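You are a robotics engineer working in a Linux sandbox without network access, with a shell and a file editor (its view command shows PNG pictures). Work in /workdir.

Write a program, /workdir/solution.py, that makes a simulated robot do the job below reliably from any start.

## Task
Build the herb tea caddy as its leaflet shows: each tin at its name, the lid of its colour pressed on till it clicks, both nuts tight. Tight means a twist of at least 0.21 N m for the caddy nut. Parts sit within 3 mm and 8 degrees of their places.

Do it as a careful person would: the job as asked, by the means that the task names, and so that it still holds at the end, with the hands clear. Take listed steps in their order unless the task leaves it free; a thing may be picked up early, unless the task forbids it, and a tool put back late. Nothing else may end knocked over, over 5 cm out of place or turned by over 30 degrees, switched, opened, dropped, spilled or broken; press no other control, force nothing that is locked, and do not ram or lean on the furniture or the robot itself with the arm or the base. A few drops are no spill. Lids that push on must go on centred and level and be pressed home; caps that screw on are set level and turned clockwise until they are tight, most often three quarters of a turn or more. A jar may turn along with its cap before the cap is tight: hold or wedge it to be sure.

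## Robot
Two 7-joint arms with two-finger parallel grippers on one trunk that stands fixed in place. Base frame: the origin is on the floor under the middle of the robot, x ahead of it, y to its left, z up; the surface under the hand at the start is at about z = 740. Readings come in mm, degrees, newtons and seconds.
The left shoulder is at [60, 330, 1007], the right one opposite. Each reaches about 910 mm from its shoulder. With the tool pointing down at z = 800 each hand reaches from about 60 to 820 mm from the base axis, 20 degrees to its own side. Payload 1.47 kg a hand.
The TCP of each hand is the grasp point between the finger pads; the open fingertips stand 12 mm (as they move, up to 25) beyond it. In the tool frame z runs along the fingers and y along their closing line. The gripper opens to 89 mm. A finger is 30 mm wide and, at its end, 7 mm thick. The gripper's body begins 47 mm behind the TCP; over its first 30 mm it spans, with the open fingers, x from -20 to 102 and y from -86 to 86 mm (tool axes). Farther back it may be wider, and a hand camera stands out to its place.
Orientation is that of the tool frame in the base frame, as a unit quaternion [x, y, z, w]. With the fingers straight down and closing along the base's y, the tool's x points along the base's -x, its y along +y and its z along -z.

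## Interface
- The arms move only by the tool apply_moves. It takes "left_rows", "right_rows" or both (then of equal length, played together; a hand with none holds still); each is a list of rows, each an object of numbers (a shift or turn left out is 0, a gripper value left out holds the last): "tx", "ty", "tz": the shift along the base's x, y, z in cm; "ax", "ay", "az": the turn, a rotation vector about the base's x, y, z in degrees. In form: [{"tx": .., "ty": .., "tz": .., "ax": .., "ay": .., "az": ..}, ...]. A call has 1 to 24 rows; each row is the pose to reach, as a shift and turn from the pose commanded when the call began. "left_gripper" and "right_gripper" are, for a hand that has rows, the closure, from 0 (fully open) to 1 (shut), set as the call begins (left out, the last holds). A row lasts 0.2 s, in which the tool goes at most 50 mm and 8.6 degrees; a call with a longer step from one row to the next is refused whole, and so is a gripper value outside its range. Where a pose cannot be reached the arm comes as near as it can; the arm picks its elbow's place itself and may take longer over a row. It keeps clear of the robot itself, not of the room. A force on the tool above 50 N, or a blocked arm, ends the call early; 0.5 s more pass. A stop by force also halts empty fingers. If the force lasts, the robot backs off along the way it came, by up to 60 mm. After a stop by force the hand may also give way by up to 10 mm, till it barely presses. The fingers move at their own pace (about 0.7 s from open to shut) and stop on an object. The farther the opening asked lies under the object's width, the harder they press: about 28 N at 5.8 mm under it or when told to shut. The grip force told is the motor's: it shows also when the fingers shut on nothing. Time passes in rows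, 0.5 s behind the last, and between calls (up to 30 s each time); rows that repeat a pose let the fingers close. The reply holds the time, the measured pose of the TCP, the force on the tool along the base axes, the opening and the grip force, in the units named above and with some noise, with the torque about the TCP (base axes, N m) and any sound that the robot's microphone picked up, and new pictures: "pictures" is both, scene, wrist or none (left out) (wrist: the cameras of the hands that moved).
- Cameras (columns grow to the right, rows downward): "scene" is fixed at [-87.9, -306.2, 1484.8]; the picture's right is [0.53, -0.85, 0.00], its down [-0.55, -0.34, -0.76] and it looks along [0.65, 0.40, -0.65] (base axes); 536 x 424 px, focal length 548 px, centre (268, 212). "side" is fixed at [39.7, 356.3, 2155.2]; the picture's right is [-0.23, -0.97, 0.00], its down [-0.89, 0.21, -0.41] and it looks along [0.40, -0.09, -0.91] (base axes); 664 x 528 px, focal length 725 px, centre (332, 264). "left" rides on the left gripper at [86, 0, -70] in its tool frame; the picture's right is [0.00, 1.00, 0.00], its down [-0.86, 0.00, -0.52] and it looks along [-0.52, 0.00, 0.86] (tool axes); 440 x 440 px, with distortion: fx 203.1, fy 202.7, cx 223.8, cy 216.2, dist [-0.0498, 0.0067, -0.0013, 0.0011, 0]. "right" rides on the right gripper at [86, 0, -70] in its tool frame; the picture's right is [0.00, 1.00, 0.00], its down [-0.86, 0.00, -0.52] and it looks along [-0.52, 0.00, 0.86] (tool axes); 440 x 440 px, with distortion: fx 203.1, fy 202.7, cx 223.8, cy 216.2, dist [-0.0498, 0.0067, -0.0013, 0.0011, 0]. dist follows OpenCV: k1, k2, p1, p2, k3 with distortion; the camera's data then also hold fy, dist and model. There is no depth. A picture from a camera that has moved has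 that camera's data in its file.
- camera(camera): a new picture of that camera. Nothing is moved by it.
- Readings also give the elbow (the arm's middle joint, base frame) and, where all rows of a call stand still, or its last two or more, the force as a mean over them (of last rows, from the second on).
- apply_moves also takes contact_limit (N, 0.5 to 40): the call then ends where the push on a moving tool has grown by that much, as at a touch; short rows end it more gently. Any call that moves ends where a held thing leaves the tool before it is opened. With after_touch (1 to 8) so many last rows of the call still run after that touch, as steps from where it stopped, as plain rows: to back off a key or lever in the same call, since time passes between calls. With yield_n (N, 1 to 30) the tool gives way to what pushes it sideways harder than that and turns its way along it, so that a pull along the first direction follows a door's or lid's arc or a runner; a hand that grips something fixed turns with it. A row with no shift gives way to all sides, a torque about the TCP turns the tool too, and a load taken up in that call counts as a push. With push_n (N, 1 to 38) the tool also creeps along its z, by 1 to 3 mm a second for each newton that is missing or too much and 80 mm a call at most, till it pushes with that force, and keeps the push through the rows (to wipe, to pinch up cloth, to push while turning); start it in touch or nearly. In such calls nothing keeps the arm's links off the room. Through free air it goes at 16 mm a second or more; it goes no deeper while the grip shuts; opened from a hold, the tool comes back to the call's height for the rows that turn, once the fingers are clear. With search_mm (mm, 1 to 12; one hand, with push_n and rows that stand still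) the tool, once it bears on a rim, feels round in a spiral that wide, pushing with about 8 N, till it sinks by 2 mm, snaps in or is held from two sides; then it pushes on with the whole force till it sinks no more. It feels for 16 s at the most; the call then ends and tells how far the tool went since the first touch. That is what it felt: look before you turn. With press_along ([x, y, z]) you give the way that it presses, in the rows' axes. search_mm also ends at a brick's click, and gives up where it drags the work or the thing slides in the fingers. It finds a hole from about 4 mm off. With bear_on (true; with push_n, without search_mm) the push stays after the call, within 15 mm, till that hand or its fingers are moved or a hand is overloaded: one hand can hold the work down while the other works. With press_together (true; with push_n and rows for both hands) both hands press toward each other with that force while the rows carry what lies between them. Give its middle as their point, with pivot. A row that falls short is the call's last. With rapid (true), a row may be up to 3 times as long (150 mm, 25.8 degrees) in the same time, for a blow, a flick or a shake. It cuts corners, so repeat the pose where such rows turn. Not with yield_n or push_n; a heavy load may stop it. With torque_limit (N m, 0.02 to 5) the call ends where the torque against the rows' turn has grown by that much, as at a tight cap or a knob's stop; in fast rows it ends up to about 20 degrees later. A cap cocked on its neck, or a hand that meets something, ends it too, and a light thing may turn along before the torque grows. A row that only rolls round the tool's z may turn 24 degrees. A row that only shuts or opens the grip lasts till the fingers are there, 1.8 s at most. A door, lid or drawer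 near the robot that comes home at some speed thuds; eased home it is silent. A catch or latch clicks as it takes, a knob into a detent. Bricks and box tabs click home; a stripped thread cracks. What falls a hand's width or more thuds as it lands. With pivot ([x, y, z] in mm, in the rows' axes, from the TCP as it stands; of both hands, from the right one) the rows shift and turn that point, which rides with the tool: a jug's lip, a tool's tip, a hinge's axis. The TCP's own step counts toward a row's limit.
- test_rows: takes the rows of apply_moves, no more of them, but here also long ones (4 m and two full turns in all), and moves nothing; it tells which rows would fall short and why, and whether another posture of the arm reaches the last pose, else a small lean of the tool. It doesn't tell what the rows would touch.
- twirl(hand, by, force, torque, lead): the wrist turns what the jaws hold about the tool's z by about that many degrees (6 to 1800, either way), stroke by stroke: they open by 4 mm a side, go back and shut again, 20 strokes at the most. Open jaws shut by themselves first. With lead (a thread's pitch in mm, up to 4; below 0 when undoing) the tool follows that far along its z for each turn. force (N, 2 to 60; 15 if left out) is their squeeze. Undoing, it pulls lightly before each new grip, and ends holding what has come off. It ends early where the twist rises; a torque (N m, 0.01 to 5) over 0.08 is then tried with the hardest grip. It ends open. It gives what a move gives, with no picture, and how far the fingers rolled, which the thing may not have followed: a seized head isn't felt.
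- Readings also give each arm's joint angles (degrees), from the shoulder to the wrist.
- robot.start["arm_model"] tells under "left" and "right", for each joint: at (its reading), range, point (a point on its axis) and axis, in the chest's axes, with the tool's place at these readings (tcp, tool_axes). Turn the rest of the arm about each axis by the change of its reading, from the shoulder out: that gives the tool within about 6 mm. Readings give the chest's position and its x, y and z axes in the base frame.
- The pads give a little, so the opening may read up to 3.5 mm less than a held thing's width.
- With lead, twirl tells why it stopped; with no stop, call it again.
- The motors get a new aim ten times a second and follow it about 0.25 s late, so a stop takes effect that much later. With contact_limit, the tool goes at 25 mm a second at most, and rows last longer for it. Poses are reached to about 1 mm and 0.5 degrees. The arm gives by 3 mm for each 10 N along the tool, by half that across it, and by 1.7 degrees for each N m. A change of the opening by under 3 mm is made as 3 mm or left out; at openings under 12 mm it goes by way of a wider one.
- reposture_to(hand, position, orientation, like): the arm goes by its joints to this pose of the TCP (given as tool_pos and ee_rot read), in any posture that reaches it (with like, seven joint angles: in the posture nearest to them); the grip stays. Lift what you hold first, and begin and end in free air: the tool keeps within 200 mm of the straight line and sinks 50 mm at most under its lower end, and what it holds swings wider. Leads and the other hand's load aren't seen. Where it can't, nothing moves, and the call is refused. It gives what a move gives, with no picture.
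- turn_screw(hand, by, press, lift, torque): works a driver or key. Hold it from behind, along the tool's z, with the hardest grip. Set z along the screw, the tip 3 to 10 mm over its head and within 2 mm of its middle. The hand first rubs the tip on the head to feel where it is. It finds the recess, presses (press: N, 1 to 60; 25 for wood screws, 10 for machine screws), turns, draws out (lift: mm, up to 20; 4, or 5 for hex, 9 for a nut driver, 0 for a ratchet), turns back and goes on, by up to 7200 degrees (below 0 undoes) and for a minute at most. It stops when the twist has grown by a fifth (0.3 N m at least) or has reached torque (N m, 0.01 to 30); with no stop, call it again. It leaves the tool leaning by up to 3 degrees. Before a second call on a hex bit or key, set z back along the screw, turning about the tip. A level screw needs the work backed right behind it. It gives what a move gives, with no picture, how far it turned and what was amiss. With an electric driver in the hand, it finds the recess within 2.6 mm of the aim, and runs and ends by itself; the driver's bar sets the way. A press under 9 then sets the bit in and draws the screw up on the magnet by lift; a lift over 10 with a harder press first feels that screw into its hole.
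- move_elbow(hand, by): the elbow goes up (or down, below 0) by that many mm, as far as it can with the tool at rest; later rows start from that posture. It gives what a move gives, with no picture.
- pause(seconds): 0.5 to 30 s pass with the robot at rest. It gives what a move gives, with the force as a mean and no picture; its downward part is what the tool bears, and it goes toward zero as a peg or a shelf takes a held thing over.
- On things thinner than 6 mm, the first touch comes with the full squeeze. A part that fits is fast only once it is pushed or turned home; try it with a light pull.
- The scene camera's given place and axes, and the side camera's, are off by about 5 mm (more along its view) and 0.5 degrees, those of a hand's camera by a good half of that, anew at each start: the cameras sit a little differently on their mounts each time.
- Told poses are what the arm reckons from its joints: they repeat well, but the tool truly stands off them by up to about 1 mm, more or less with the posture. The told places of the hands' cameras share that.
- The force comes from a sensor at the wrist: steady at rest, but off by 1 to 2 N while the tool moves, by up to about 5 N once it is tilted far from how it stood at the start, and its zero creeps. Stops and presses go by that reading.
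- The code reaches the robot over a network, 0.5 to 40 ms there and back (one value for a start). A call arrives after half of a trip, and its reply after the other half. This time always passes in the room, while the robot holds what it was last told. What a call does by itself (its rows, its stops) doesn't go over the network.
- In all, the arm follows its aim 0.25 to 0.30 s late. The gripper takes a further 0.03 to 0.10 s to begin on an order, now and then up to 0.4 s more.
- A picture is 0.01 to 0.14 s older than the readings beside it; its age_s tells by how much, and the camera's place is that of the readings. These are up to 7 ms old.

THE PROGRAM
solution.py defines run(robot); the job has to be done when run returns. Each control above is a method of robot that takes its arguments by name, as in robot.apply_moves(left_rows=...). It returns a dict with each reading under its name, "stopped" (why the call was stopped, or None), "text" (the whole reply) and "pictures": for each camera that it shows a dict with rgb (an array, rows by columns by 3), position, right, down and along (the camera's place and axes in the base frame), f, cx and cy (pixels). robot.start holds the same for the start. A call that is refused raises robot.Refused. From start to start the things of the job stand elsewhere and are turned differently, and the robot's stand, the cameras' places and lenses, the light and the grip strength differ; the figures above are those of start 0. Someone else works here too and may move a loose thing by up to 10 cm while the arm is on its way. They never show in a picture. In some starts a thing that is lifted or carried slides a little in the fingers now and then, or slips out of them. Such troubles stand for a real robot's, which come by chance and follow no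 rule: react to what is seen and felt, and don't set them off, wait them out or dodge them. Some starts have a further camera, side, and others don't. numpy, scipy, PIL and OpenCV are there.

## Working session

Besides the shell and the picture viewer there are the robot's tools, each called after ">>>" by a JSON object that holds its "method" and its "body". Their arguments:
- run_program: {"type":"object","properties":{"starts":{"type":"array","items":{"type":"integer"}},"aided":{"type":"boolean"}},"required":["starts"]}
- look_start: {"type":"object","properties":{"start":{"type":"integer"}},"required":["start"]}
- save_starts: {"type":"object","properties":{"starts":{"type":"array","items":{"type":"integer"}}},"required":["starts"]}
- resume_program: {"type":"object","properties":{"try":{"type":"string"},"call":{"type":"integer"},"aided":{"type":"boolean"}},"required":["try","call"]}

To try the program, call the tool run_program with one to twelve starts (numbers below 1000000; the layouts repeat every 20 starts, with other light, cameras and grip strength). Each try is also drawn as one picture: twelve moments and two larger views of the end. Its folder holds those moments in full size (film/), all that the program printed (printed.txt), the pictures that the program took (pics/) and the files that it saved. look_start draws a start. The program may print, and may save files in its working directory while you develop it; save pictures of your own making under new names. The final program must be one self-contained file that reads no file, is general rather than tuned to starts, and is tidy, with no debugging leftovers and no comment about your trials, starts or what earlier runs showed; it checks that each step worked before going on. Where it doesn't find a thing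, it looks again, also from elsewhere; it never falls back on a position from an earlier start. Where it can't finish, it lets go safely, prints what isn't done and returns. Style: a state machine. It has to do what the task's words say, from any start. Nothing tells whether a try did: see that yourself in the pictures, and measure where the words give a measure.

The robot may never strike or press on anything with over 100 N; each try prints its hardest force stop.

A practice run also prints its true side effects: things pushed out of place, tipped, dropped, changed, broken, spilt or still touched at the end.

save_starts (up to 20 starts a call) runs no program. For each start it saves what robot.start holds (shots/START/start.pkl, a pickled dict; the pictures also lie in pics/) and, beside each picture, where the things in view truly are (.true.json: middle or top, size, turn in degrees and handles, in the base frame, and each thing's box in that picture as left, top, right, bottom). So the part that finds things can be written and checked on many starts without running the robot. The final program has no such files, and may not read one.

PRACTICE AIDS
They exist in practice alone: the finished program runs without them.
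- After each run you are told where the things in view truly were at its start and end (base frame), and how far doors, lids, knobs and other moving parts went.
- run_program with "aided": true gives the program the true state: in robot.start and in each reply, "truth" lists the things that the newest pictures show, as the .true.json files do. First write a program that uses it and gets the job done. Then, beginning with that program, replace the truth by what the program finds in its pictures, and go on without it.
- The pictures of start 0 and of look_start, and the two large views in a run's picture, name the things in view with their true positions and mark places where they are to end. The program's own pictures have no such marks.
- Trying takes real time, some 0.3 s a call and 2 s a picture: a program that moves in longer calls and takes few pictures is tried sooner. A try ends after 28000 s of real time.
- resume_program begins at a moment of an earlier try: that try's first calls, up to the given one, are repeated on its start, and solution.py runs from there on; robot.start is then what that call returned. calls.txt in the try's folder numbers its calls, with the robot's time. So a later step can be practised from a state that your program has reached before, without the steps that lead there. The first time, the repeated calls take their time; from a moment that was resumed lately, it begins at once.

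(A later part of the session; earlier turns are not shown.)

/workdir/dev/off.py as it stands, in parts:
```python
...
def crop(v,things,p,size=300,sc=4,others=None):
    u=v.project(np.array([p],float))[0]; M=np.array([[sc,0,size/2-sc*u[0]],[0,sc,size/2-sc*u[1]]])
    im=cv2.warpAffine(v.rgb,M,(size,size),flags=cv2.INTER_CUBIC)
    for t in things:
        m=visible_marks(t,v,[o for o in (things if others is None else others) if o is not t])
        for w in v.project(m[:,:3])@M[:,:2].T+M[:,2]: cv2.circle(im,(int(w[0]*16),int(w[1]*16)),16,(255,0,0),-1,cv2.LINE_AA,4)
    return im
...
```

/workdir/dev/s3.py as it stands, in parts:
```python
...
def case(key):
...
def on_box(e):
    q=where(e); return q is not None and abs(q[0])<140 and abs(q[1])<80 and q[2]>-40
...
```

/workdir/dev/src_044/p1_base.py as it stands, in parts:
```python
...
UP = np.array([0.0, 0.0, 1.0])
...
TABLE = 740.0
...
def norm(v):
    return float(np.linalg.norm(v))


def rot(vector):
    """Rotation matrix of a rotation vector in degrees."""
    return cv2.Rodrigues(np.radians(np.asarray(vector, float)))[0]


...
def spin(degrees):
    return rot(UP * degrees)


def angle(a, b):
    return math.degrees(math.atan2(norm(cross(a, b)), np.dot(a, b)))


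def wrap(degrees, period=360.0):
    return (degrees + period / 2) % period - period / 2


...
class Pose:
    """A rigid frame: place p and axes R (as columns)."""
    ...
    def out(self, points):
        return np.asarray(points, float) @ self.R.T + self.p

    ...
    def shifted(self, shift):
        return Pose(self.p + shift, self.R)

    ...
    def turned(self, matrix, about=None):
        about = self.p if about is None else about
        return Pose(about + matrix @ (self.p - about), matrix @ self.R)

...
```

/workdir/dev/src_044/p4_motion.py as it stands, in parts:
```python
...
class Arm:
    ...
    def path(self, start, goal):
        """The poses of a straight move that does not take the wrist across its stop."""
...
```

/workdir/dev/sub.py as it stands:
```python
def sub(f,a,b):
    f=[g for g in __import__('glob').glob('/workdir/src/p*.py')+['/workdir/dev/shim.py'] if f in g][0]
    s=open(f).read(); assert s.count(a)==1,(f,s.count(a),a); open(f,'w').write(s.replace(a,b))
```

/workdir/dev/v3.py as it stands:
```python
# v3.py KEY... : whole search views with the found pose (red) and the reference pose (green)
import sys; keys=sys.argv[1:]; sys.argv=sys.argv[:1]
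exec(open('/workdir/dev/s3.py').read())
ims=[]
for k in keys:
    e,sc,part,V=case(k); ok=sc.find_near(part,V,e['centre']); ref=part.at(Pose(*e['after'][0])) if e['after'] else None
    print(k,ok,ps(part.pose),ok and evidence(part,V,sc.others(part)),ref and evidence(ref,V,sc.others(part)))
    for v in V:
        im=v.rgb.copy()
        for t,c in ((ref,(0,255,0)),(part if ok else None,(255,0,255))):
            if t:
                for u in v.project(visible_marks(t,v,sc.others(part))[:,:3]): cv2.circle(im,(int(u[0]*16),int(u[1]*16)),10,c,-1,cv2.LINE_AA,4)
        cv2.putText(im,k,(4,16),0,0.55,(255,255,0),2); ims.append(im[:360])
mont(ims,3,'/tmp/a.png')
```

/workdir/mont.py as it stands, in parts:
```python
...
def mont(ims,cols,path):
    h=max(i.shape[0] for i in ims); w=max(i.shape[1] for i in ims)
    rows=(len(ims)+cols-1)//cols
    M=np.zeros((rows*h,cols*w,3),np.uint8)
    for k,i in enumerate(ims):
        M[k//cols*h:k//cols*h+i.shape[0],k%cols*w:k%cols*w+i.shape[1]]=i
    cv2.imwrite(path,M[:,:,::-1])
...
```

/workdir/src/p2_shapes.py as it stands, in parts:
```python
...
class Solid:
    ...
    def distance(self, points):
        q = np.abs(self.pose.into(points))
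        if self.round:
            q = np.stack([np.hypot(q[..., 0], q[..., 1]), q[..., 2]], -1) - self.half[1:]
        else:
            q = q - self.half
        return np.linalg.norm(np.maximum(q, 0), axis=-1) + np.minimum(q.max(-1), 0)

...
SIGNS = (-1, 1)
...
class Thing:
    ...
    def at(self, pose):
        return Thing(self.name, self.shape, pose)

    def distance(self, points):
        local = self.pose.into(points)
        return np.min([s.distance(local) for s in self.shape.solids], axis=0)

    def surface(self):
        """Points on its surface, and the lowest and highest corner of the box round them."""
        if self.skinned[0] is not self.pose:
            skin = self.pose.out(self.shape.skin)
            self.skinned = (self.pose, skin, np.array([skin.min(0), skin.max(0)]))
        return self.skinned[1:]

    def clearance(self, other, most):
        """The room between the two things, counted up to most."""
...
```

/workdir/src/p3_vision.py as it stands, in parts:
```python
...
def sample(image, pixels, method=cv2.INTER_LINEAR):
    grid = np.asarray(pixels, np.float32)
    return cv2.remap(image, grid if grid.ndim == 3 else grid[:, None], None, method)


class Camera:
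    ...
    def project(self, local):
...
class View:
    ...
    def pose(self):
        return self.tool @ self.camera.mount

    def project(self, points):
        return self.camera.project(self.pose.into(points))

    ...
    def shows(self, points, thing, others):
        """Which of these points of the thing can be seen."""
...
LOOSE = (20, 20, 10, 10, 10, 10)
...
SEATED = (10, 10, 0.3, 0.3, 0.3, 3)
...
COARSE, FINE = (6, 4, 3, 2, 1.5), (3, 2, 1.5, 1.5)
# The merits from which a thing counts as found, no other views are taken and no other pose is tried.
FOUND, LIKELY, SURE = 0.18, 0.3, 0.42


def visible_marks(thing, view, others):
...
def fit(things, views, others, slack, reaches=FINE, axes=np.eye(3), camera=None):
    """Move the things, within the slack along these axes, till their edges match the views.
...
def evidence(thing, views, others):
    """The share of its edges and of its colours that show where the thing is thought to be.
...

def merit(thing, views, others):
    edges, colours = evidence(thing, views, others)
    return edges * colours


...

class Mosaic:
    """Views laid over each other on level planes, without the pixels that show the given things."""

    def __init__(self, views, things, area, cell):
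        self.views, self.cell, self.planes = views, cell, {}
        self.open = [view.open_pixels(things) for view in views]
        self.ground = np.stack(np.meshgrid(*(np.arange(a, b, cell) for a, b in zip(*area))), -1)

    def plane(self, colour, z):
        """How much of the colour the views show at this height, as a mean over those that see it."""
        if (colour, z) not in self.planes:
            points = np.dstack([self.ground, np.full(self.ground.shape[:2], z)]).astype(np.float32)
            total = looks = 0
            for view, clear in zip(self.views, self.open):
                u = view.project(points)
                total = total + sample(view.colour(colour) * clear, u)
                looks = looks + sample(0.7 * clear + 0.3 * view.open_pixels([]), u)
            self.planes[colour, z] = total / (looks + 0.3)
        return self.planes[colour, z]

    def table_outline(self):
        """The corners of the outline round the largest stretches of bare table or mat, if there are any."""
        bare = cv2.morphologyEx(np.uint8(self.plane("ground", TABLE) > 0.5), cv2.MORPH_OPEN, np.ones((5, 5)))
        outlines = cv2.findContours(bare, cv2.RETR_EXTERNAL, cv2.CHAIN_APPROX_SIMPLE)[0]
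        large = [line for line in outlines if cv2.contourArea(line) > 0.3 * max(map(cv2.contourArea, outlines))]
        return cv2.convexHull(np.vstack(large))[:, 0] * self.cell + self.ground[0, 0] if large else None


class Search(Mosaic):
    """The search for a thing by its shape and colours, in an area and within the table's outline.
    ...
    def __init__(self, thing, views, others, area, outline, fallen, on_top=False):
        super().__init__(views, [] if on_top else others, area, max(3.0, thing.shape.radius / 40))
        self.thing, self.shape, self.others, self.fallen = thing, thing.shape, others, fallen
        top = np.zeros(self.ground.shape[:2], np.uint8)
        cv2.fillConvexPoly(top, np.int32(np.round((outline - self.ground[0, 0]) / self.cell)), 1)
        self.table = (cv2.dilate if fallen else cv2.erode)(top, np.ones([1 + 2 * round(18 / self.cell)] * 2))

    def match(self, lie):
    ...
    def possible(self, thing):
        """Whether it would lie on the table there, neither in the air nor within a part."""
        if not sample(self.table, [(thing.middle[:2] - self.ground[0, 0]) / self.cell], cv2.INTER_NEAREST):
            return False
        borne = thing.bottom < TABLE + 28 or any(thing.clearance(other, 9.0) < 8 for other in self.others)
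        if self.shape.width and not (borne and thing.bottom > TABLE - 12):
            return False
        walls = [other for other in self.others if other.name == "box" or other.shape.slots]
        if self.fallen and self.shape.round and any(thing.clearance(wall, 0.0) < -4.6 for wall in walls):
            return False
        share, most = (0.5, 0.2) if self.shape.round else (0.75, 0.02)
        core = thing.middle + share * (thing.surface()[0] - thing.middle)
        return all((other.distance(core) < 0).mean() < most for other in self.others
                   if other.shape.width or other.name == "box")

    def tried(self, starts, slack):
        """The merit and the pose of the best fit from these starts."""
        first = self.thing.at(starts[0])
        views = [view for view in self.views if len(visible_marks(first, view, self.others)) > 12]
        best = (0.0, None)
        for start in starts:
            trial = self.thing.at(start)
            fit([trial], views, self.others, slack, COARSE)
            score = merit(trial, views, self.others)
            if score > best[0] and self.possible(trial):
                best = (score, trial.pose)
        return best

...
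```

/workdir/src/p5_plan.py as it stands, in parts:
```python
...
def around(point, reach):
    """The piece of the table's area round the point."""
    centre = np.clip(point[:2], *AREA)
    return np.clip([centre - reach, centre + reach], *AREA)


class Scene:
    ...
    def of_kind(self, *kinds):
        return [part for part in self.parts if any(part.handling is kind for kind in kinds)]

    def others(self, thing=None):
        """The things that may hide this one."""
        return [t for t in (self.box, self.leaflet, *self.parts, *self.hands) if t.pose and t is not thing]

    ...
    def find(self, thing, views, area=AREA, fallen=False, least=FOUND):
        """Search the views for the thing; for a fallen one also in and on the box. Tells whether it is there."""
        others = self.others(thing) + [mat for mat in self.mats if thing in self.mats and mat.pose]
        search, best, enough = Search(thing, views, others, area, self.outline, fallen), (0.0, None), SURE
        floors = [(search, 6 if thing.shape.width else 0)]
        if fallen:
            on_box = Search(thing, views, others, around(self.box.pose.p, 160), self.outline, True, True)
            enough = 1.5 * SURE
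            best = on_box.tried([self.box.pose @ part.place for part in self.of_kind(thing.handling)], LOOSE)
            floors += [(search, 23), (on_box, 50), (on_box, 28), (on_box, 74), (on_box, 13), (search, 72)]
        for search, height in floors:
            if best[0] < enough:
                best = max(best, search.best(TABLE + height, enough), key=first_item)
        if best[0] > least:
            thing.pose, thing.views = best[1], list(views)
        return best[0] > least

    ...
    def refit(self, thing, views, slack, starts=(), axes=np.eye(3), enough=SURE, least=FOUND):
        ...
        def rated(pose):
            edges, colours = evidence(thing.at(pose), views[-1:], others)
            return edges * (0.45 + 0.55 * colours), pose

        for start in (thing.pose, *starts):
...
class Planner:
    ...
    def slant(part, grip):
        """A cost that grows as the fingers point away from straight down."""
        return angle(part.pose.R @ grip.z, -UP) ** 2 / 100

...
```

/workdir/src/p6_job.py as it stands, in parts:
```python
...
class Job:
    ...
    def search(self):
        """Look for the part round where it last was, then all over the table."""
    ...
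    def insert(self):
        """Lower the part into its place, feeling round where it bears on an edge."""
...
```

View /tmp/a.png

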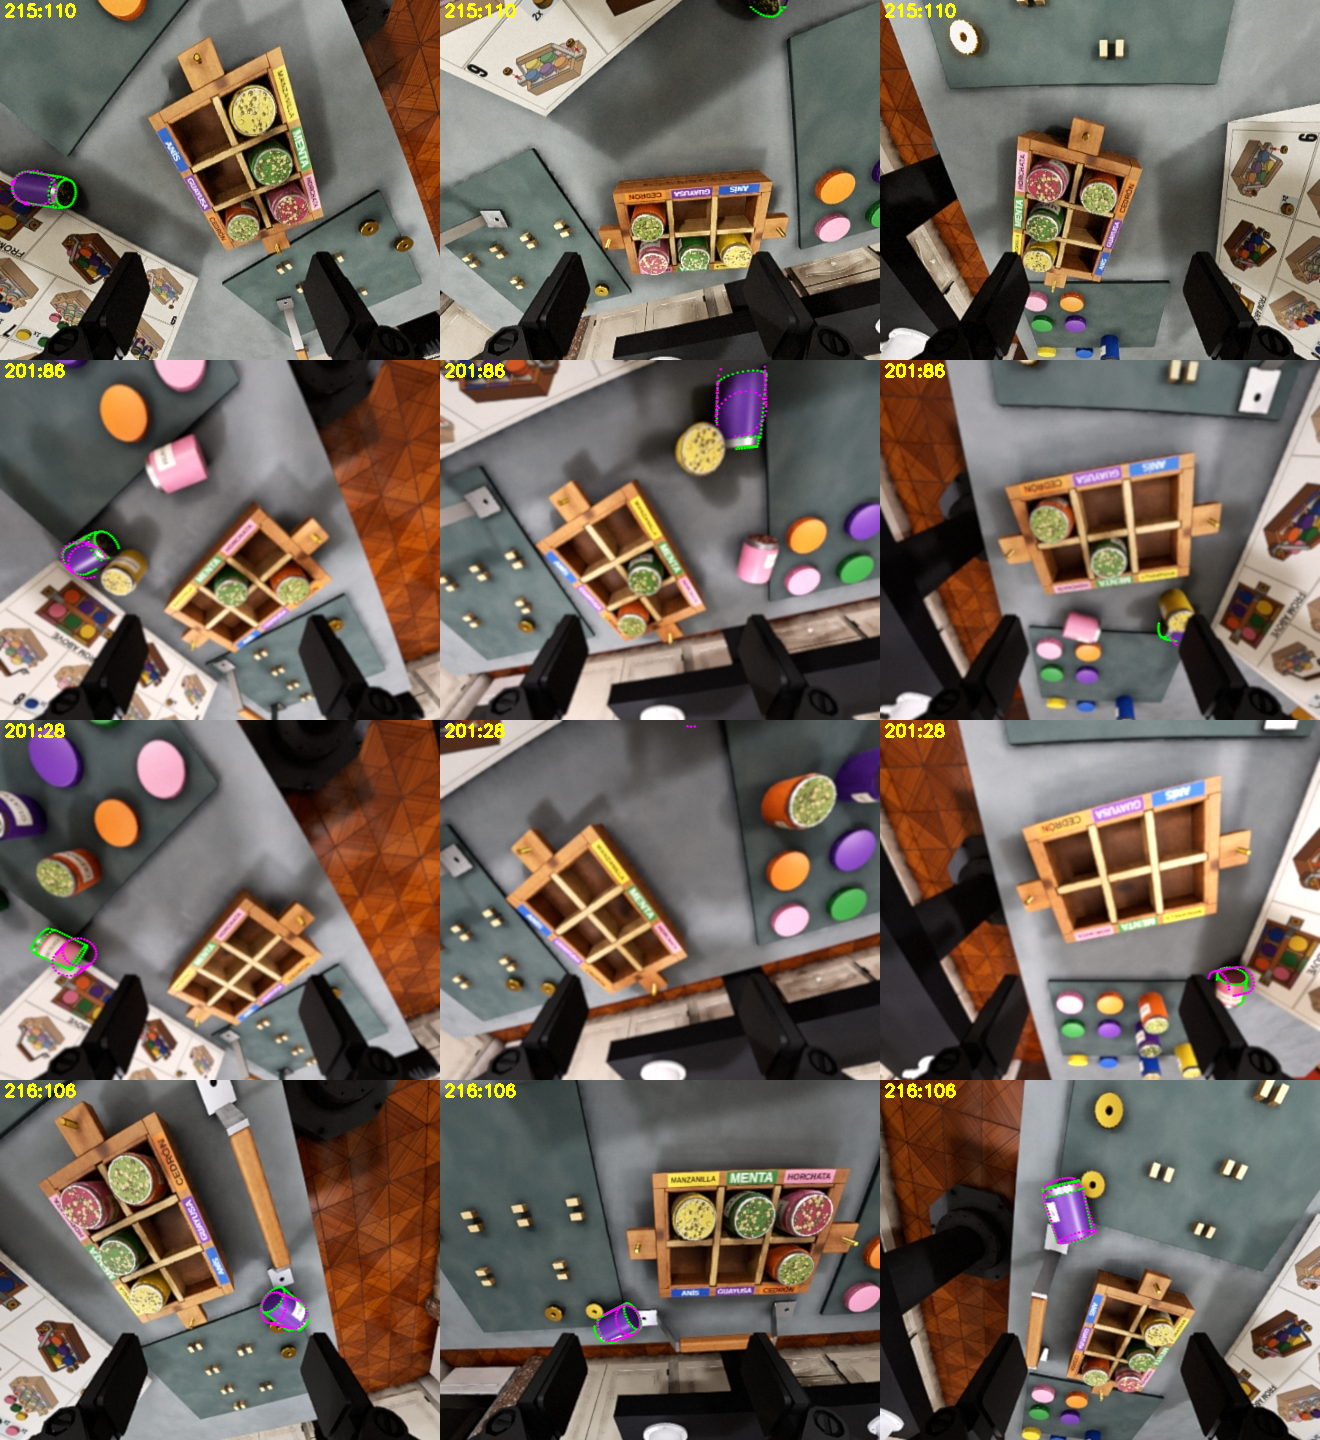

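```bash
cd /workdir && cat > /tmp/e.py <<'EOF'
import sys; sys.path.insert(0,'dev')
from sub import sub
sub('p3','''        self.table = (cv2.dilate if fallen else cv2.erode)(top, np.ones([1 + 2 * round(18 / self.cell)] * 2))
''','''        self.table = top if fallen else cv2.erode(top, np.ones([1 + 2 * round(18 / self.cell)] * 2))
''')
sub('p3','''        borne = thing.bottom < TABLE + 28 or any(thing.clearance(other, 9.0) < 8 for other in self.others)
        if self.shape.width and not (borne and thing.bottom > TABLE - 12):
            return False
''','''        lies = thing.bottom < TABLE + 28 and abs(wrap(thing.tilt, 90)) < 28
        leans = any(thing.clearance(other, 9.0) < 8 for other in self.others)
        if self.shape.width and not ((lies or leans) and thing.bottom > TABLE - 12):
            return False
''')
sub('p3','''class Mosaic:''','''def poses_scattered(thing):
    """Poses all round that of the thing, for one that may lie at any slant."""
    offsets = np.random.default_rng(0).normal(size=(40, 2, 3))
    reach = min(25.0, 700 / thing.shape.radius)
    return [thing.pose.turned(rot(turn * reach), thing.middle).shifted(shift * 8) for turn, shift in offsets]


class Mosaic:''')
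sub('p5','''        if best[0] > least:
            thing.pose, thing.views = best[1], list(views)
''','''        while fallen and best[1]:
            before, best = best, max(best, search.tried(poses_scattered(thing.at(best[1])), LOOSE), key=first_item)
            if best[0] < before[0] + 0.02:
                break
        if best[0] > least:
            thing.pose, thing.views = best[1], list(views)
''')
EOF
python /tmp/e.py; export OMP_NUM_THREADS=1 OPENBLAS_NUM_THREADS=1; P='201:71|203:98|207:98|215:83|217:90|207:34|201:54|215:222|201:109|216:124|217:114|217:132|201:164|203:176|204:203|217:177|207:112|204:127|203:162|204:171|207:16 '; (python dev/s3.py 0 "$P" > /tmp/o0 2>&1 &  python dev/s3.py 1 "$P" > /tmp/o1 2>&1; wait); sort -k2,3 /tmp/o0 /tmp/o1
```

```text
207:16   long divider         [ 5. -1.  0.] t13  ref 0.74 | ok   d1 t13 e0.88 c0.83 17s
201:71   orange tin           [ 58. -32.  10.] t55  ref 0.42 | BAD  d48 t82 e0.43 c0.73 30s
203:98   orange tin           [ 61. -23.  10.] t57  ref 0.54 | BAD  d250 t95 e0.59 c0.74 26s
207:98   orange tin           [ 52. -37.  12.] t50  ref 0.53 | BAD  d112 t97 e0.47 c0.76 28s
215:83   orange tin           [ 63. -33.  10.] t51  ref 0.50 | BAD  d49 t101 e0.52 c0.68 30s
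217:90   orange tin           [ 44. -34.   9.] t46  ref 0.57 | BAD  d229 t95 e0.51 c0.80 27s
207:34   second cross divider [-30.   2.   1.] t18  ref 0.74 | BAD  d19 t7 e0.60 c0.64 15s
201:54   yellow tin           [-60.  28.  -8.] t0   ref 0.27 | BAD  d39 t74 e0.51 c0.67 16s
203:162  blue lid             [-50. -30.  23.] t34  ref 0.72 | ok   d4 t29 e0.63 c0.84 13s
215:222  blue lid             [-61. -28.  22.] t0   ref 0.70 | BAD  d9 t156 e0.63 c0.76 12s
201:109  blue tin             [-57. -28.  -8.] t0   ref 0.23 | NONE  13s
216:124  blue tin             [-67. -23.  14.] t62  ref 0.54 | BAD  d25 t179 e0.54 c0.58 14s
217:114  blue tin             [-97. -11.  23.] t90  ref 0.55 | BAD  d7 t90 e0.67 c0.53 21s
217:132  green lid            [-13.  17.  19.] t63  ref 0.55 | BAD  d13 t58 e0.57 c0.38 11s
201:164  handle               [  9. 144. -37.] t95  ref 0.54 | NONE  20s
203:176  handle               [ -26. -111.  -24.] t85  ref 0.49 | BAD  d6 t91 e0.62 c0.83 22s
204:203  handle               [  4.  97. -11.] t143 ref 0.70 | BAD  d322 t117 e0.44 c0.76 19s
217:177  handle               [ -47. -163.  -35.] t81  ref 0.47 | BAD  d15 t105 e0.56 c0.81 34s
204:171  purple lid           [-14. -44.  20.] t38  ref 0.73 | ok   d2 t30 e0.68 c0.86 21s
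207:112  purple tin           [ -4. -31.   9.] t46  ref 0.53 | BAD  d33 t38 e0.53 c0.62 32s
204:127  yellow lid           [-72.  15.  20.] t58  ref 0.89 | BAD  d3 t26 e0.63 c0.81 13s
```

```bash
cd /workdir && cat > /tmp/a.py <<'EOF'
import sys; keys=sys.argv[1:]; sys.argv=sys.argv[:1]
exec(open('/workdir/dev/s3.py').read())
ims=[]
for k in keys:
    e,sc,part,V=case(k); ref=part.at(Pose(*e['after'][0])); o=sc.others(part)
    s=Search(part,V,o,around(sc.box.pose.p,160),sc.outline,True,True)
    print(k,part.name,'e%.2f c%.2f'%evidence(ref,V,o),'possible',s.possible(ref),[(t.name,round(ref.clearance(t,5),1)) for t in o if ref.clearance(t,5)<5])
    for colour,points in ref.shape.spots:
        P=ref.pose.out(points); print('   ',colour,len(P),[(len(q),len(q) and round(float(sample(v.colour(colour),v.project(q)).mean()),2)) for v in V for q in [P[v.shows(P,ref,o)]]])
    ims+=[crop(v,[ref],ref.middle,220,2.4,o) for v in V]
mont(ims,6,'/tmp/a.png')
EOF
python /tmp/a.py 201:54 201:109 215:222 216:124 217:114 217:132 207:112 204:127 207:34 201:71
```

```text
201:54 yellow tin e0.75 c0.36 possible True [('box', np.float64(-1.4)), ('long divider', np.float64(1.1)), ('second cross divider', np.float64(1.8))]
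    yellow 177 [(5, 0.04), (13, 0.18), (14, 0.16)]
    tinted 162 [(81, 1.0), (81, 0.99), (81, 1.0)]
    plain 32 [(18, 0.0), (19, 0.0), (19, 0.04)]
201:109 blue tin e0.68 c0.34 possible True [('box', np.float64(-0.9)), ('long divider', np.float64(-0.4)), ('second cross divider', np.float64(0.1))]
    blue 177 [(0, 0), (8, 0.17), (22, 0.0)]
    tinted 162 [(81, 0.95), (81, 0.9), (81, 0.8)]
    plain 32 [(18, 0.98), (18, 0.87), (18, 0.81)]
215:222 blue lid e0.85 c0.81 possible False [('blue tin', np.float64(-6.5))]
    blue 322 [(183, 0.79), (180, 0.91), (181, 0.74)]
216:124 blue tin e0.61 c0.88 possible True [('box', np.float64(-0.7)), ('long divider', np.float64(2.0)), ('second cross divider', np.float64(-0.5)), ('yellow tin', np.float64(4.9))]
    blue 177 [(125, 0.96), (68, 0.76), (67, 0.68)]
    tinted 162 [(0, 0), (81, 0.97), (81, 0.97)]
    plain 32 [(18, 0.66), (17, 0.78), (18, 0.8)]
217:114 blue tin e0.65 c0.85 possible True [('box', np.float64(-0.2)), ('long divider', np.float64(0.3)), ('yellow tin', np.float64(2.5))]
    blue 177 [(120, 0.72), (127, 0.72), (68, 0.6)]
    tinted 162 [(0, 0), (0, 0), (81, 0.98)]
    plain 32 [(18, 0.88), (16, 1.0), (18, 0.65)]
217:132 green lid e0.72 c0.76 possible False [('long divider', np.float64(-1.0)), ('second cross divider', np.float64(-0.2)), ('green tin', np.float64(-6.9)), ('yellow tin', np.float64(1.7)), ('purple tin', np.float64(-1.3))]
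    green 322 [(187, 0.67), (184, 0.7), (179, 0.92)]
207:112 purple tin e0.70 c0.77 possible True [('box', np.float64(2.0)), ('long divider', np.float64(4.3)), ('first cross divider', np.float64(-1.5)), ('second cross divider', np.float64(-0.9)), ('orange tin', np.float64(3.9))]
    purple 177 [(53, 0.84), (55, 0.62), (59, 0.42)]
    tinted 162 [(81, 0.7), (81, 0.86), (81, 0.91)]
    plain 32 [(18, 0.77), (17, 0.7), (19, 0.77)]
204:127 yellow lid e0.93 c0.96 possible False [('box', np.float64(0.3)), ('long divider', np.float64(0.1)), ('yellow tin', np.float64(-6.9)), ('blue tin', np.float64(0.2))]
    yellow 322 [(143, 0.98), (184, 0.98), (172, 0.93)]
207:34 second cross divider e0.90 c0.82 possible False [('box', np.float64(-2.7)), ('long divider', np.float64(-3.9))]
    pale 44 [(33, 0.89), (42, 0.92), (33, 0.85)]
    pale 110 [(61, 0.64), (87, 0.95), (61, 0.69)]
201:71 orange tin e0.56 c0.76 possible True [('box', np.float64(0.4)), ('long divider', np.float64(-0.0)), ('first cross divider', np.float64(1.6))]
    orange 177 [(71, 0.94), (64, 1.0), (64, 0.85)]
    tinted 162 [(81, 0.0), (81, 0.96), (81, 0.98)]
    plain 32 [(18, 0.7), (17, 0.67), (18, 0.06)]
```

View /tmp/a.png

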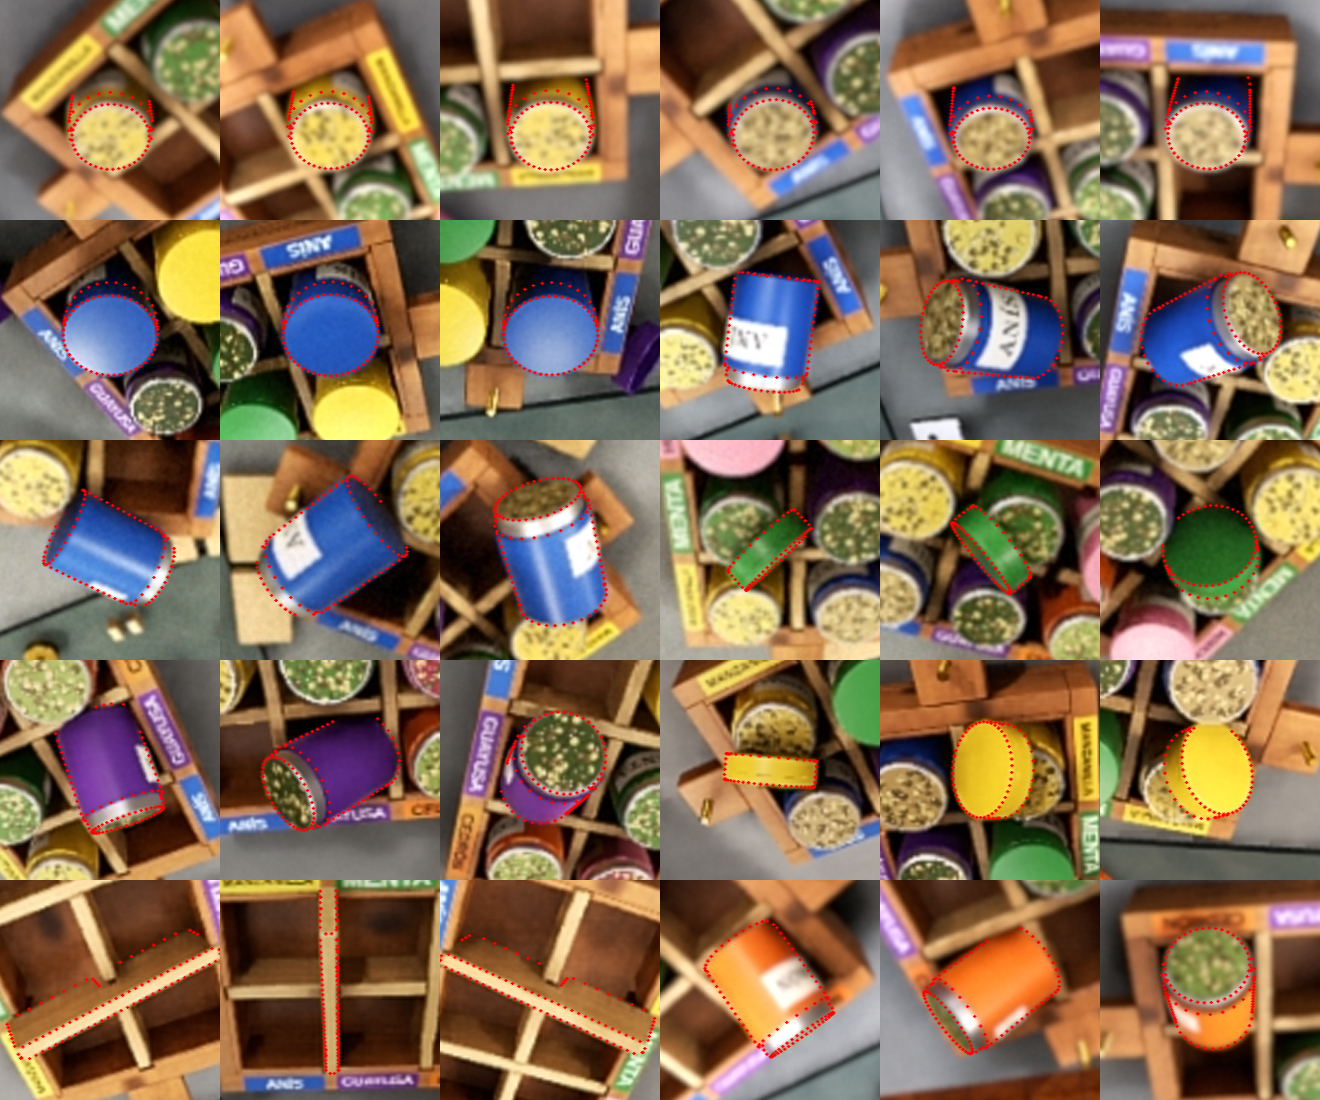

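```bash
cd /workdir && cat > /tmp/e.py <<'EOF'
import sys; sys.path.insert(0,'dev')
from sub import sub
sub('p3','''def merit(thing, views, others):
    edges, colours = evidence(thing, views, others)
    return edges * colours
''','''def merit(thing, views, others, shade=0.0):
    """How well the views show the thing at its pose. The share shade of its colours is taken on trust."""
    edges, colours = evidence(thing, views, others)
    return edges * (shade + (1 - shade) * colours)
''')
sub('p3','''FOUND, LIKELY, SURE = 0.18, 0.3, 0.42
''','''FOUND, LIKELY, SURE = 0.18, 0.3, 0.42
SHADE = 0.45
''')
sub('p5','''            edges, colours = evidence(thing.at(pose), views[-1:], others)
            return edges * (0.45 + 0.55 * colours), pose
''','''            return merit(thing.at(pose), views[-1:], others, SHADE), pose
''')
sub('p3','''        share, most = (0.5, 0.2) if self.shape.round else (0.75, 0.02)
        core = thing.middle + share * (thing.surface()[0] - thing.middle)
''','''        share, most, rise = (0.5, 0.2, 4) if self.shape.round else (0.75, 0.12 if self.fallen else 0.02, 0)
        core = thing.middle + share * (thing.surface()[0] - thing.middle) + thing.pose.z * rise
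''')
sub('p3','def tried(self, starts, slack):','def tried(self, starts, slack, shade=0.0):')
sub('p3','score = merit(trial, views, self.others)','score = merit(trial, views, self.others, shade)')
sub('p3','''def poses_scattered(thing):''','''def poses_caught(thing):
    """Poses in which a part stays when it falls aslant into the place where it has this pose."""
    raised = thing.at(thing.pose.shifted(UP * 0.3 * thing.shape.height))
    if thing.shape.round:
        turns = [spin(a)[:, 0] * tilt for a in range(0, 360, 30) for tilt in (48, 132)]
    else:
        turns = [thing.pose.y * s * 15 for s in SIGNS]
    return [raised.pose.turned(rot(turn), raised.middle) for turn in turns]


def poses_scattered(thing):''')
sub('p5','''            enough = 1.5 * SURE
            best = on_box.tried([self.box.pose @ part.place for part in self.of_kind(thing.handling)], LOOSE)
''','''            seats, enough = [self.box.pose @ part.place for part in self.of_kind(thing.handling)], 1.5 * SURE
            best = max(on_box.tried(seats, SEATED, SHADE),
                       *(on_box.tried(poses_caught(thing.at(seat)), LOOSE) for seat in seats), key=first_item)
''')
EOF
python /tmp/e.py; export OMP_NUM_THREADS=1 OPENBLAS_NUM_THREADS=1; P='201:71|203:98|207:98|215:83|217:90|207:34|201:54|215:222|201:109|216:124|217:114|217:132|207:112|204:127|203:162|204:171|207:16 '; (python dev/s3.py 0 "$P" > /tmp/o0 2>&1 &  python dev/s3.py 1 "$P" > /tmp/o1 2>&1; wait); sort -k2,3 /tmp/o0 /tmp/o1; grep -n "pic 5[3-9]\|v5[5-9]" runs/044_start201/printed.txt | cut -c1-170 | head -20
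```

```text
207:16   long divider         [ 5. -1.  0.] t13  ref 0.74 | ok   d1 t13 e0.88 c0.83 2s
201:71   orange tin           [ 58. -32.  10.] t55  ref 0.42 | ok   d3 t54 e0.61 c0.76 35s
203:98   orange tin           [ 61. -23.  10.] t57  ref 0.54 | ok   d2 t55 e0.69 c0.81 31s
207:98   orange tin           [ 52. -37.  12.] t50  ref 0.53 | BAD  d112 t97 e0.47 c0.76 34s
215:83   orange tin           [ 63. -33.  10.] t51  ref 0.50 | ok   d1 t50 e0.67 c0.75 37s
217:90   orange tin           [ 44. -34.   9.] t46  ref 0.57 | BAD  d229 t95 e0.51 c0.80 34s
207:34   second cross divider [-30.   2.   1.] t18  ref 0.74 | ok   d1 t18 e0.91 c0.82 3s
201:54   yellow tin           [-60.  28.  -8.] t0   ref 0.27 | ok   d1 t0 e0.73 c0.38 21s
203:162  blue lid             [-50. -30.  23.] t34  ref 0.72 | ok   d1 t34 e0.85 c0.86 9s
215:222  blue lid             [-61. -28.  22.] t0   ref 0.70 | ok   d1 t0 e0.88 c0.81 5s
201:109  blue tin             [-57. -28.  -8.] t0   ref 0.23 | ok   d1 t0 e0.71 c0.37 18s
216:124  blue tin             [-67. -23.  14.] t62  ref 0.54 | BAD  d25 t179 e0.54 c0.58 20s
217:114  blue tin             [-97. -11.  23.] t90  ref 0.55 | BAD  d7 t90 e0.67 c0.53 27s
217:132  green lid            [-13.  17.  19.] t63  ref 0.55 | BAD  d13 t58 e0.57 c0.38 16s
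204:171  purple lid           [-14. -44.  20.] t38  ref 0.73 | ok   d1 t37 e0.85 c0.87 14s
207:112  purple tin           [ -4. -31.   9.] t46  ref 0.53 | ok   d1 t45 e0.69 c0.78 41s
204:127  yellow lid           [-72.  15.  20.] t58  ref 0.89 | ok   d1 t57 e0.93 c0.96 10s
438:  PICK: yellow tin  (call 225, pic 53, clock 434, cpu 121)
444:  LIFT: yellow tin  (call 229, pic 54, clock 440, cpu 121)
447:  CARRY: yellow tin  (call 231, pic 54, clock 443, cpu 121)
456:  RECOVER: yellow tin  (call 236, pic 54, clock 451, cpu 121)
459:  SEARCH: yellow tin  (call 238, pic 54, clock 453, cpu 121)
463:    refit box v57(3) ok e0.93 c0.72 d[ 0.2 -0.1 -0. ] r[-0. -0.  0.] -> [559.3 238.6 789.7|-166.4/0.0]
467:  LOCATE: yellow tin  (call 244, pic 57, clock 466, cpu 123)
470:    refit yellow tin v58(4) ok e0.73 c0.38 d[-0.5 -0.7 -0.4] r[ 1.1 -2.1 -0. ] -> [624.0 224.5 811.4|-0.0/1.7]
472:    refit yellow tin v58(1) ok e0.74 c0.40 d[ 0.  -0.1 -0. ] r[-0. -0. -0.] -> [624.1 224.4 811.4|-0.0/1.7]
```

```bash
cd /workdir && cat > /tmp/e.py <<'EOF'
import sys; sys.path.insert(0,'dev')
from sub import sub
s=open('src/p3_vision.py').read()
a=s.index('def poses_caught'); b=s.index('def poses_scattered')
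s=s[:a]+'''def poses_caught(thing):
    """Poses in which a part stays when it falls aslant into the place where it has this pose."""
    lift = UP * (thing.shape.height - 20) / 2
    if not thing.shape.round:
        return [thing.pose.turned(rot(thing.pose.y * s * 15), thing.middle).shifted(1.5 * lift) for s in SIGNS]
    return [pose.turned(rot(spin(a)[:, 1] * 48), thing.middle).shifted(spin(a)[:, 0] * aside + lift)
            for pose in (thing.pose, thing.flipped) for a in range(0, 360, 30) for aside in (5, 14)]


'''+s[b:]
open('src/p3_vision.py','w').write(s)
EOF
python /tmp/e.py; export OMP_NUM_THREADS=1 OPENBLAS_NUM_THREADS=1; P='201:71|207:98|215:83|217:90|207:34|216:124|217:114|217:132|207:112|217:154'; (python dev/s3.py 0 "$P" > /tmp/o0 2>&1 &  python dev/s3.py 1 "$P" > /tmp/o1 2>&1; wait); sort -k2,3 /tmp/o0 /tmp/o1; sed -n 464,500p runs/044_start201/printed.txt | cut -c1-190
```

```text
201:71   orange tin           [ 58. -32.  10.] t55  ref 0.42 | ok   d3 t54 e0.63 c0.77 38s
207:98   orange tin           [ 52. -37.  12.] t50  ref 0.53 | ok   d1 t49 e0.71 c0.74 37s
215:83   orange tin           [ 63. -33.  10.] t51  ref 0.50 | ok   d1 t51 e0.65 c0.77 39s
217:90   orange tin           [ 44. -34.   9.] t46  ref 0.57 | BAD  d229 t95 e0.51 c0.80 38s
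207:34   second cross divider [-30.   2.   1.] t18  ref 0.74 | ok   d1 t18 e0.90 c0.82 2s
216:124  blue tin             [-67. -23.  14.] t62  ref 0.54 | ok   d1 t60 e0.62 c0.86 23s
217:114  blue tin             [-97. -11.  23.] t90  ref 0.55 | BAD  d7 t90 e0.67 c0.53 29s
217:132  green lid            [-13.  17.  19.] t63  ref 0.55 | BAD  d13 t58 e0.57 c0.38 18s
217:154  purple lid           [32.  5. 33.] t118 ref 0.48 | BAD  d1 t62 e0.81 c0.60 22s
207:112  purple tin           [ -4. -31.   9.] t46  ref 0.53 | ok   d1 t45 e0.70 c0.77 42s
        true box d[ 0.3 -0.4  0.7] yaw-0.4
        NEAR true yellow tin at box [-59.9  27.5  -7.7] tilt 0 yaw 11 NEARMISS
        oracle [624.5 225.2 811.8|-0.0/1.2] e0.75 c0.36
  LOCATE: yellow tin  (call 244, pic 57, clock 466, cpu 123)
    plan yellow tin left tool [624.6 225.1 816.0|15.0/1.2] tw206 slack138 pitch0 gap66 spot None 0.3s
      #245 l n13 {'left_gripper': 0.26} -> [626.1 224.5 886.1|15.0/1.4] F[0.0, 0.1, 0.4] T-0.01 g65.9/0 
    refit yellow tin v58(4) ok e0.73 c0.38 d[-0.5 -0.7 -0.4] r[ 1.1 -2.1 -0. ] -> [624.0 224.5 811.4|-0.0/1.7]
        true yellow tin d[ 0.5 -0.8 -0.6] tilt2(0) yaw0.0 
    refit yellow tin v58(1) ok e0.74 c0.40 d[ 0.  -0.1 -0. ] r[-0. -0. -0.] -> [624.1 224.4 811.4|-0.0/1.7]
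        true yellow tin d[ 0.6 -0.9 -0.6] tilt2(0) yaw0.0 
    flip? yellow tin as is e0.79 c0.35 flipped e0.56 c0.69 FLIPPED
    plan yellow tin left tool [624.5 224.4 815.7|30.1/6.6] tw221 slack118 pitch172 gap66 spot None 0.6s
      #247 l n15 {'left_gripper': 0.0} -> [624.3 224.8 899.9|-79.9/0.3] F[-0.3, -0.1, 0.6] T-0.01 g88.7/0 
      #249 l n17 {'left_gripper': 0.26} -> [631.8 227.8 884.9|30.1/6.5] F[0.2, -0.2, 0.3] T0.00 g65.9/0 
    refit yellow tin v60(6) ok e0.51 c0.78 d[0.8 2.2 0.6] r[ 3.3 -0.5  0.1] -> [625.5 227.9 750.2|-0.0/175.0]
        true yellow tin d[ 0.8 -0.7 -1.9] tilt175(0) yaw0.0 MISS
    refit yellow tin v60(1) ok e0.62 c0.75 d[-0.1 -0.9 -0. ] r[0.  0.2 0. ] -> [625.3 226.9 750.2|-0.0/175.0]
        true yellow tin d[ 0.7 -1.6 -1.9] tilt175(0) yaw0.0 MISS
    flip? yellow tin as is e0.62 c0.65 flipped e0.58 c0.16 
  PICK: yellow tin  (call 250, pic 60, clock 480, cpu 125)
      #251 l n4  -> [628.6 221.4 856.0|30.3/6.1] F[0.2, -0.1, 0.6] T0.00 g65.9/0 
      #252 l n11 {'contact_limit': 4} -> [624.8 221.1 815.3|30.4/5.8] F[0.1, -0.1, 0.3] T0.00 g65.9/0 
    refit yellow tin v61(7) ok e0.45 c0.65 d[0.2 0.9 0.1] r[ 0.  -0.2 -0. ] -> [625.6 227.8 750.3|-0.0/174.9]
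        true yellow tin d[ 0.9 -0.7 -1.9] tilt175(0) yaw0.0 MISS
    refit yellow tin v61(1) ok e0.63 c0.56 d[ 5.9  4.6 -0. ] r[-0.1 -0.2 -0. ] -> [631.5 232.4 750.3|-0.0/174.9]
        true yellow tin d[ 6.7  3.9 -1.9] tilt175(0) yaw0.0 MISS
      #254 l n4 {'contact_limit': 4} -> [630.0 227.4 816.0|30.4/5.8] F[0.1, -0.1, 0.5] T0.00 g65.9/0 
      #255 l n2 {'left_gripper': 1.0} -> [630.4 227.2 817.1|30.4/5.7] F[-0.1, -0.5, 3.2] T0.00 g46.4/28 
  LIFT: yellow tin  (call 255, pic 61, clock 488, cpu 125)
      #256 l n2  -> [630.1 227.3 820.9|30.4/5.7] F[-0.1, -0.4, 0.4] T-0.01 g46.4/28 
      #257 l n7  -> [630.1 226.9 886.2|30.4/5.6] F[0.2, 0.0, 0.2] T-0.01 g46.4/28 
  CARRY: yellow tin  (call 257, pic 61, clock 491, cpu 125)
  HOLD_OUT: yellow tin  (call 257, pic 61, clock 491, cpu 125)
    refit yellow tin v62(1) ok e0.35 c0.44 d[-0.1 -0.1  0.6] r[-0.  -0.8  0. ] -> [631.3 232.5 819.9|30.0/175.2]
        true yellow tin d[ 6.8  5.1 -1.2] tilt175(0) yaw0.0 MISS
      #259 l n22  -> [562.2 74.3 915.7|-24.7/82.3] F[1.3, -1.4, 1.9] T-0.24 g46.4/28 
      #260 l n2  -> [559.2 66.1 915.6|-17.7/86.4] F[1.0, -1.6, 2.3] T-0.20 g46.4/28 
```

```bash
cd /workdir && cat > /tmp/e.py <<'EOF'
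import sys; sys.path.insert(0,'dev')
from sub import sub
sub('p5','''            better = merit(trial, views, others) > 1.15 * merit(part, views, others)
''','''            shade = SHADE * (part.tilt < 30)
            better = merit(trial, views, others, shade) > 1.15 * merit(part, views, others, shade)
''')
EOF
python /tmp/e.py; export OMP_NUM_THREADS=1 OPENBLAS_NUM_THREADS=1; python dev/v3.py 217:90 201:164 204:203 217:177
```

```text
217:90 True [408.3 413.1 787.8|-136/95] (np.float64(0.5065092902194308), np.float32(0.79910195)) (np.float64(0.7607908239448283), np.float32(0.7511831))
201:164 True [577.1 136.3 750.6|-171/94] (np.float64(0.679383855512793), np.float32(0.84588903)) (np.float64(0.6284422712422009), np.float32(0.86489403))
204:203 True [522.8 92.9 750.0|-13/121] (np.float64(0.49940487076562223), np.float32(0.78874934)) (np.float64(0.7915526972577458), np.float32(0.8834508))
217:177 True [427.4 298.3 753.9|30/98] (np.float64(0.5720634432173807), np.float32(0.7826753)) (np.float64(0.5476169361990639), np.float32(0.85257643))
```

View /tmp/a.png

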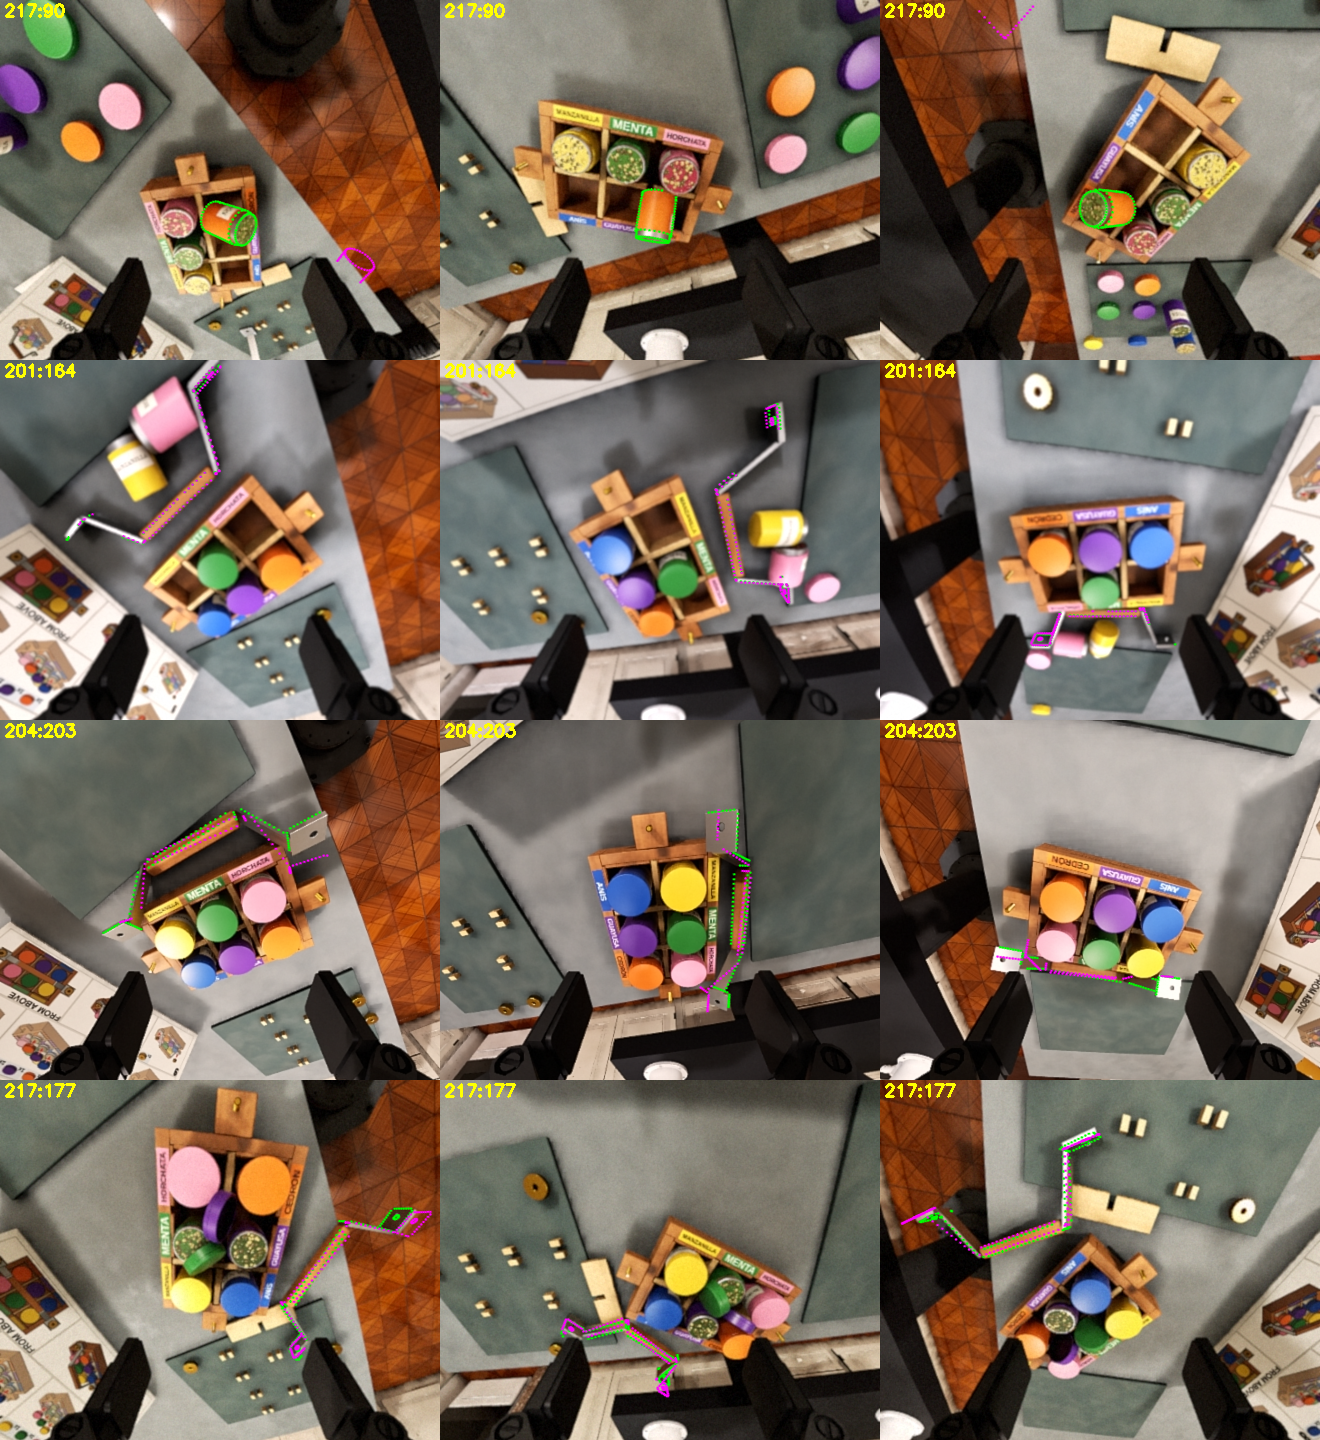

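```bash
cd /workdir && cat > /tmp/a.py <<'EOF'
import sys; keys=sys.argv[1:]; sys.argv=sys.argv[:1]
exec(open('/workdir/dev/s3.py').read())
for k in keys:
    e,sc,part,V=case(k); ref=part.at(Pose(*e['after'][0])); o=sc.others(part)
    s=Search(part,V,o,around(sc.box.pose.p,160),sc.outline,True,True)
    print(k,part.name,'e%.2f c%.2f'%evidence(ref,V,o),'possible',s.possible(ref),[(t.name,round(float(ref.clearance(t,5)),1)) for t in o if ref.clearance(t,5)<5])
    print([(t.name,(t.distance(ref.middle+0.5*(ref.surface()[0]-ref.middle)+4*ref.pose.z)<0).mean()) for t in o if ref.clearance(t,5)<5])
    S=[p for q in sc.of_kind(part.handling) for p in poses_caught(part.at(sc.box.pose@q.place))]
    S.sort(key=lambda p:norm(part.at(p).middle-ref.middle)+angle(p.z,ref.pose.z)/2)
    for p in S[:4]:
        t=part.at(p); a=(norm(t.middle-ref.middle),angle(p.z,ref.pose.z)); fit([t],V,o,LOOSE,COARSE); print('  start d%.0f a%.0f'%a,'-> d%.0f a%.0f m%.2f'%(norm(t.middle-ref.middle),angle(t.pose.z,ref.pose.z),merit(t,V,o)),s.possible(t))
EOF
python /tmp/a.py 217:90 217:132
```

```text
217:90 orange tin e0.76 c0.75 possible True [('box', 0.0), ('long divider', -0.4)]
[('box', np.float64(0.0)), ('long divider', np.float64(0.0))]
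  start d15 a3 -> d13 a7 m0.29 True
  start d19 a3 -> d15 a8 m0.26 True
  start d12 a20 -> d11 a18 m0.26 True
  start d13 a20 -> d12 a17 m0.33 True
217:132 green lid e0.72 c0.76 possible True [('long divider', -1.0), ('second cross divider', -0.2), ('green tin', -6.9), ('yellow tin', 1.7), ('purple tin', -1.3)]
[('long divider', np.float64(0.0)), ('second cross divider', np.float64(0.0)), ('green tin', np.float64(0.09191176470588236)), ('yellow tin', np.float64(0.0)), ('purple tin', np.float64(0.0))]
  start d7 a19 -> d8 a22 m0.34 True
  start d7 a19 -> d6 a20 m0.36 False
  start d14 a19 -> d13 a29 m0.32 False
  start d15 a19 -> d12 a20 m0.35 False
```

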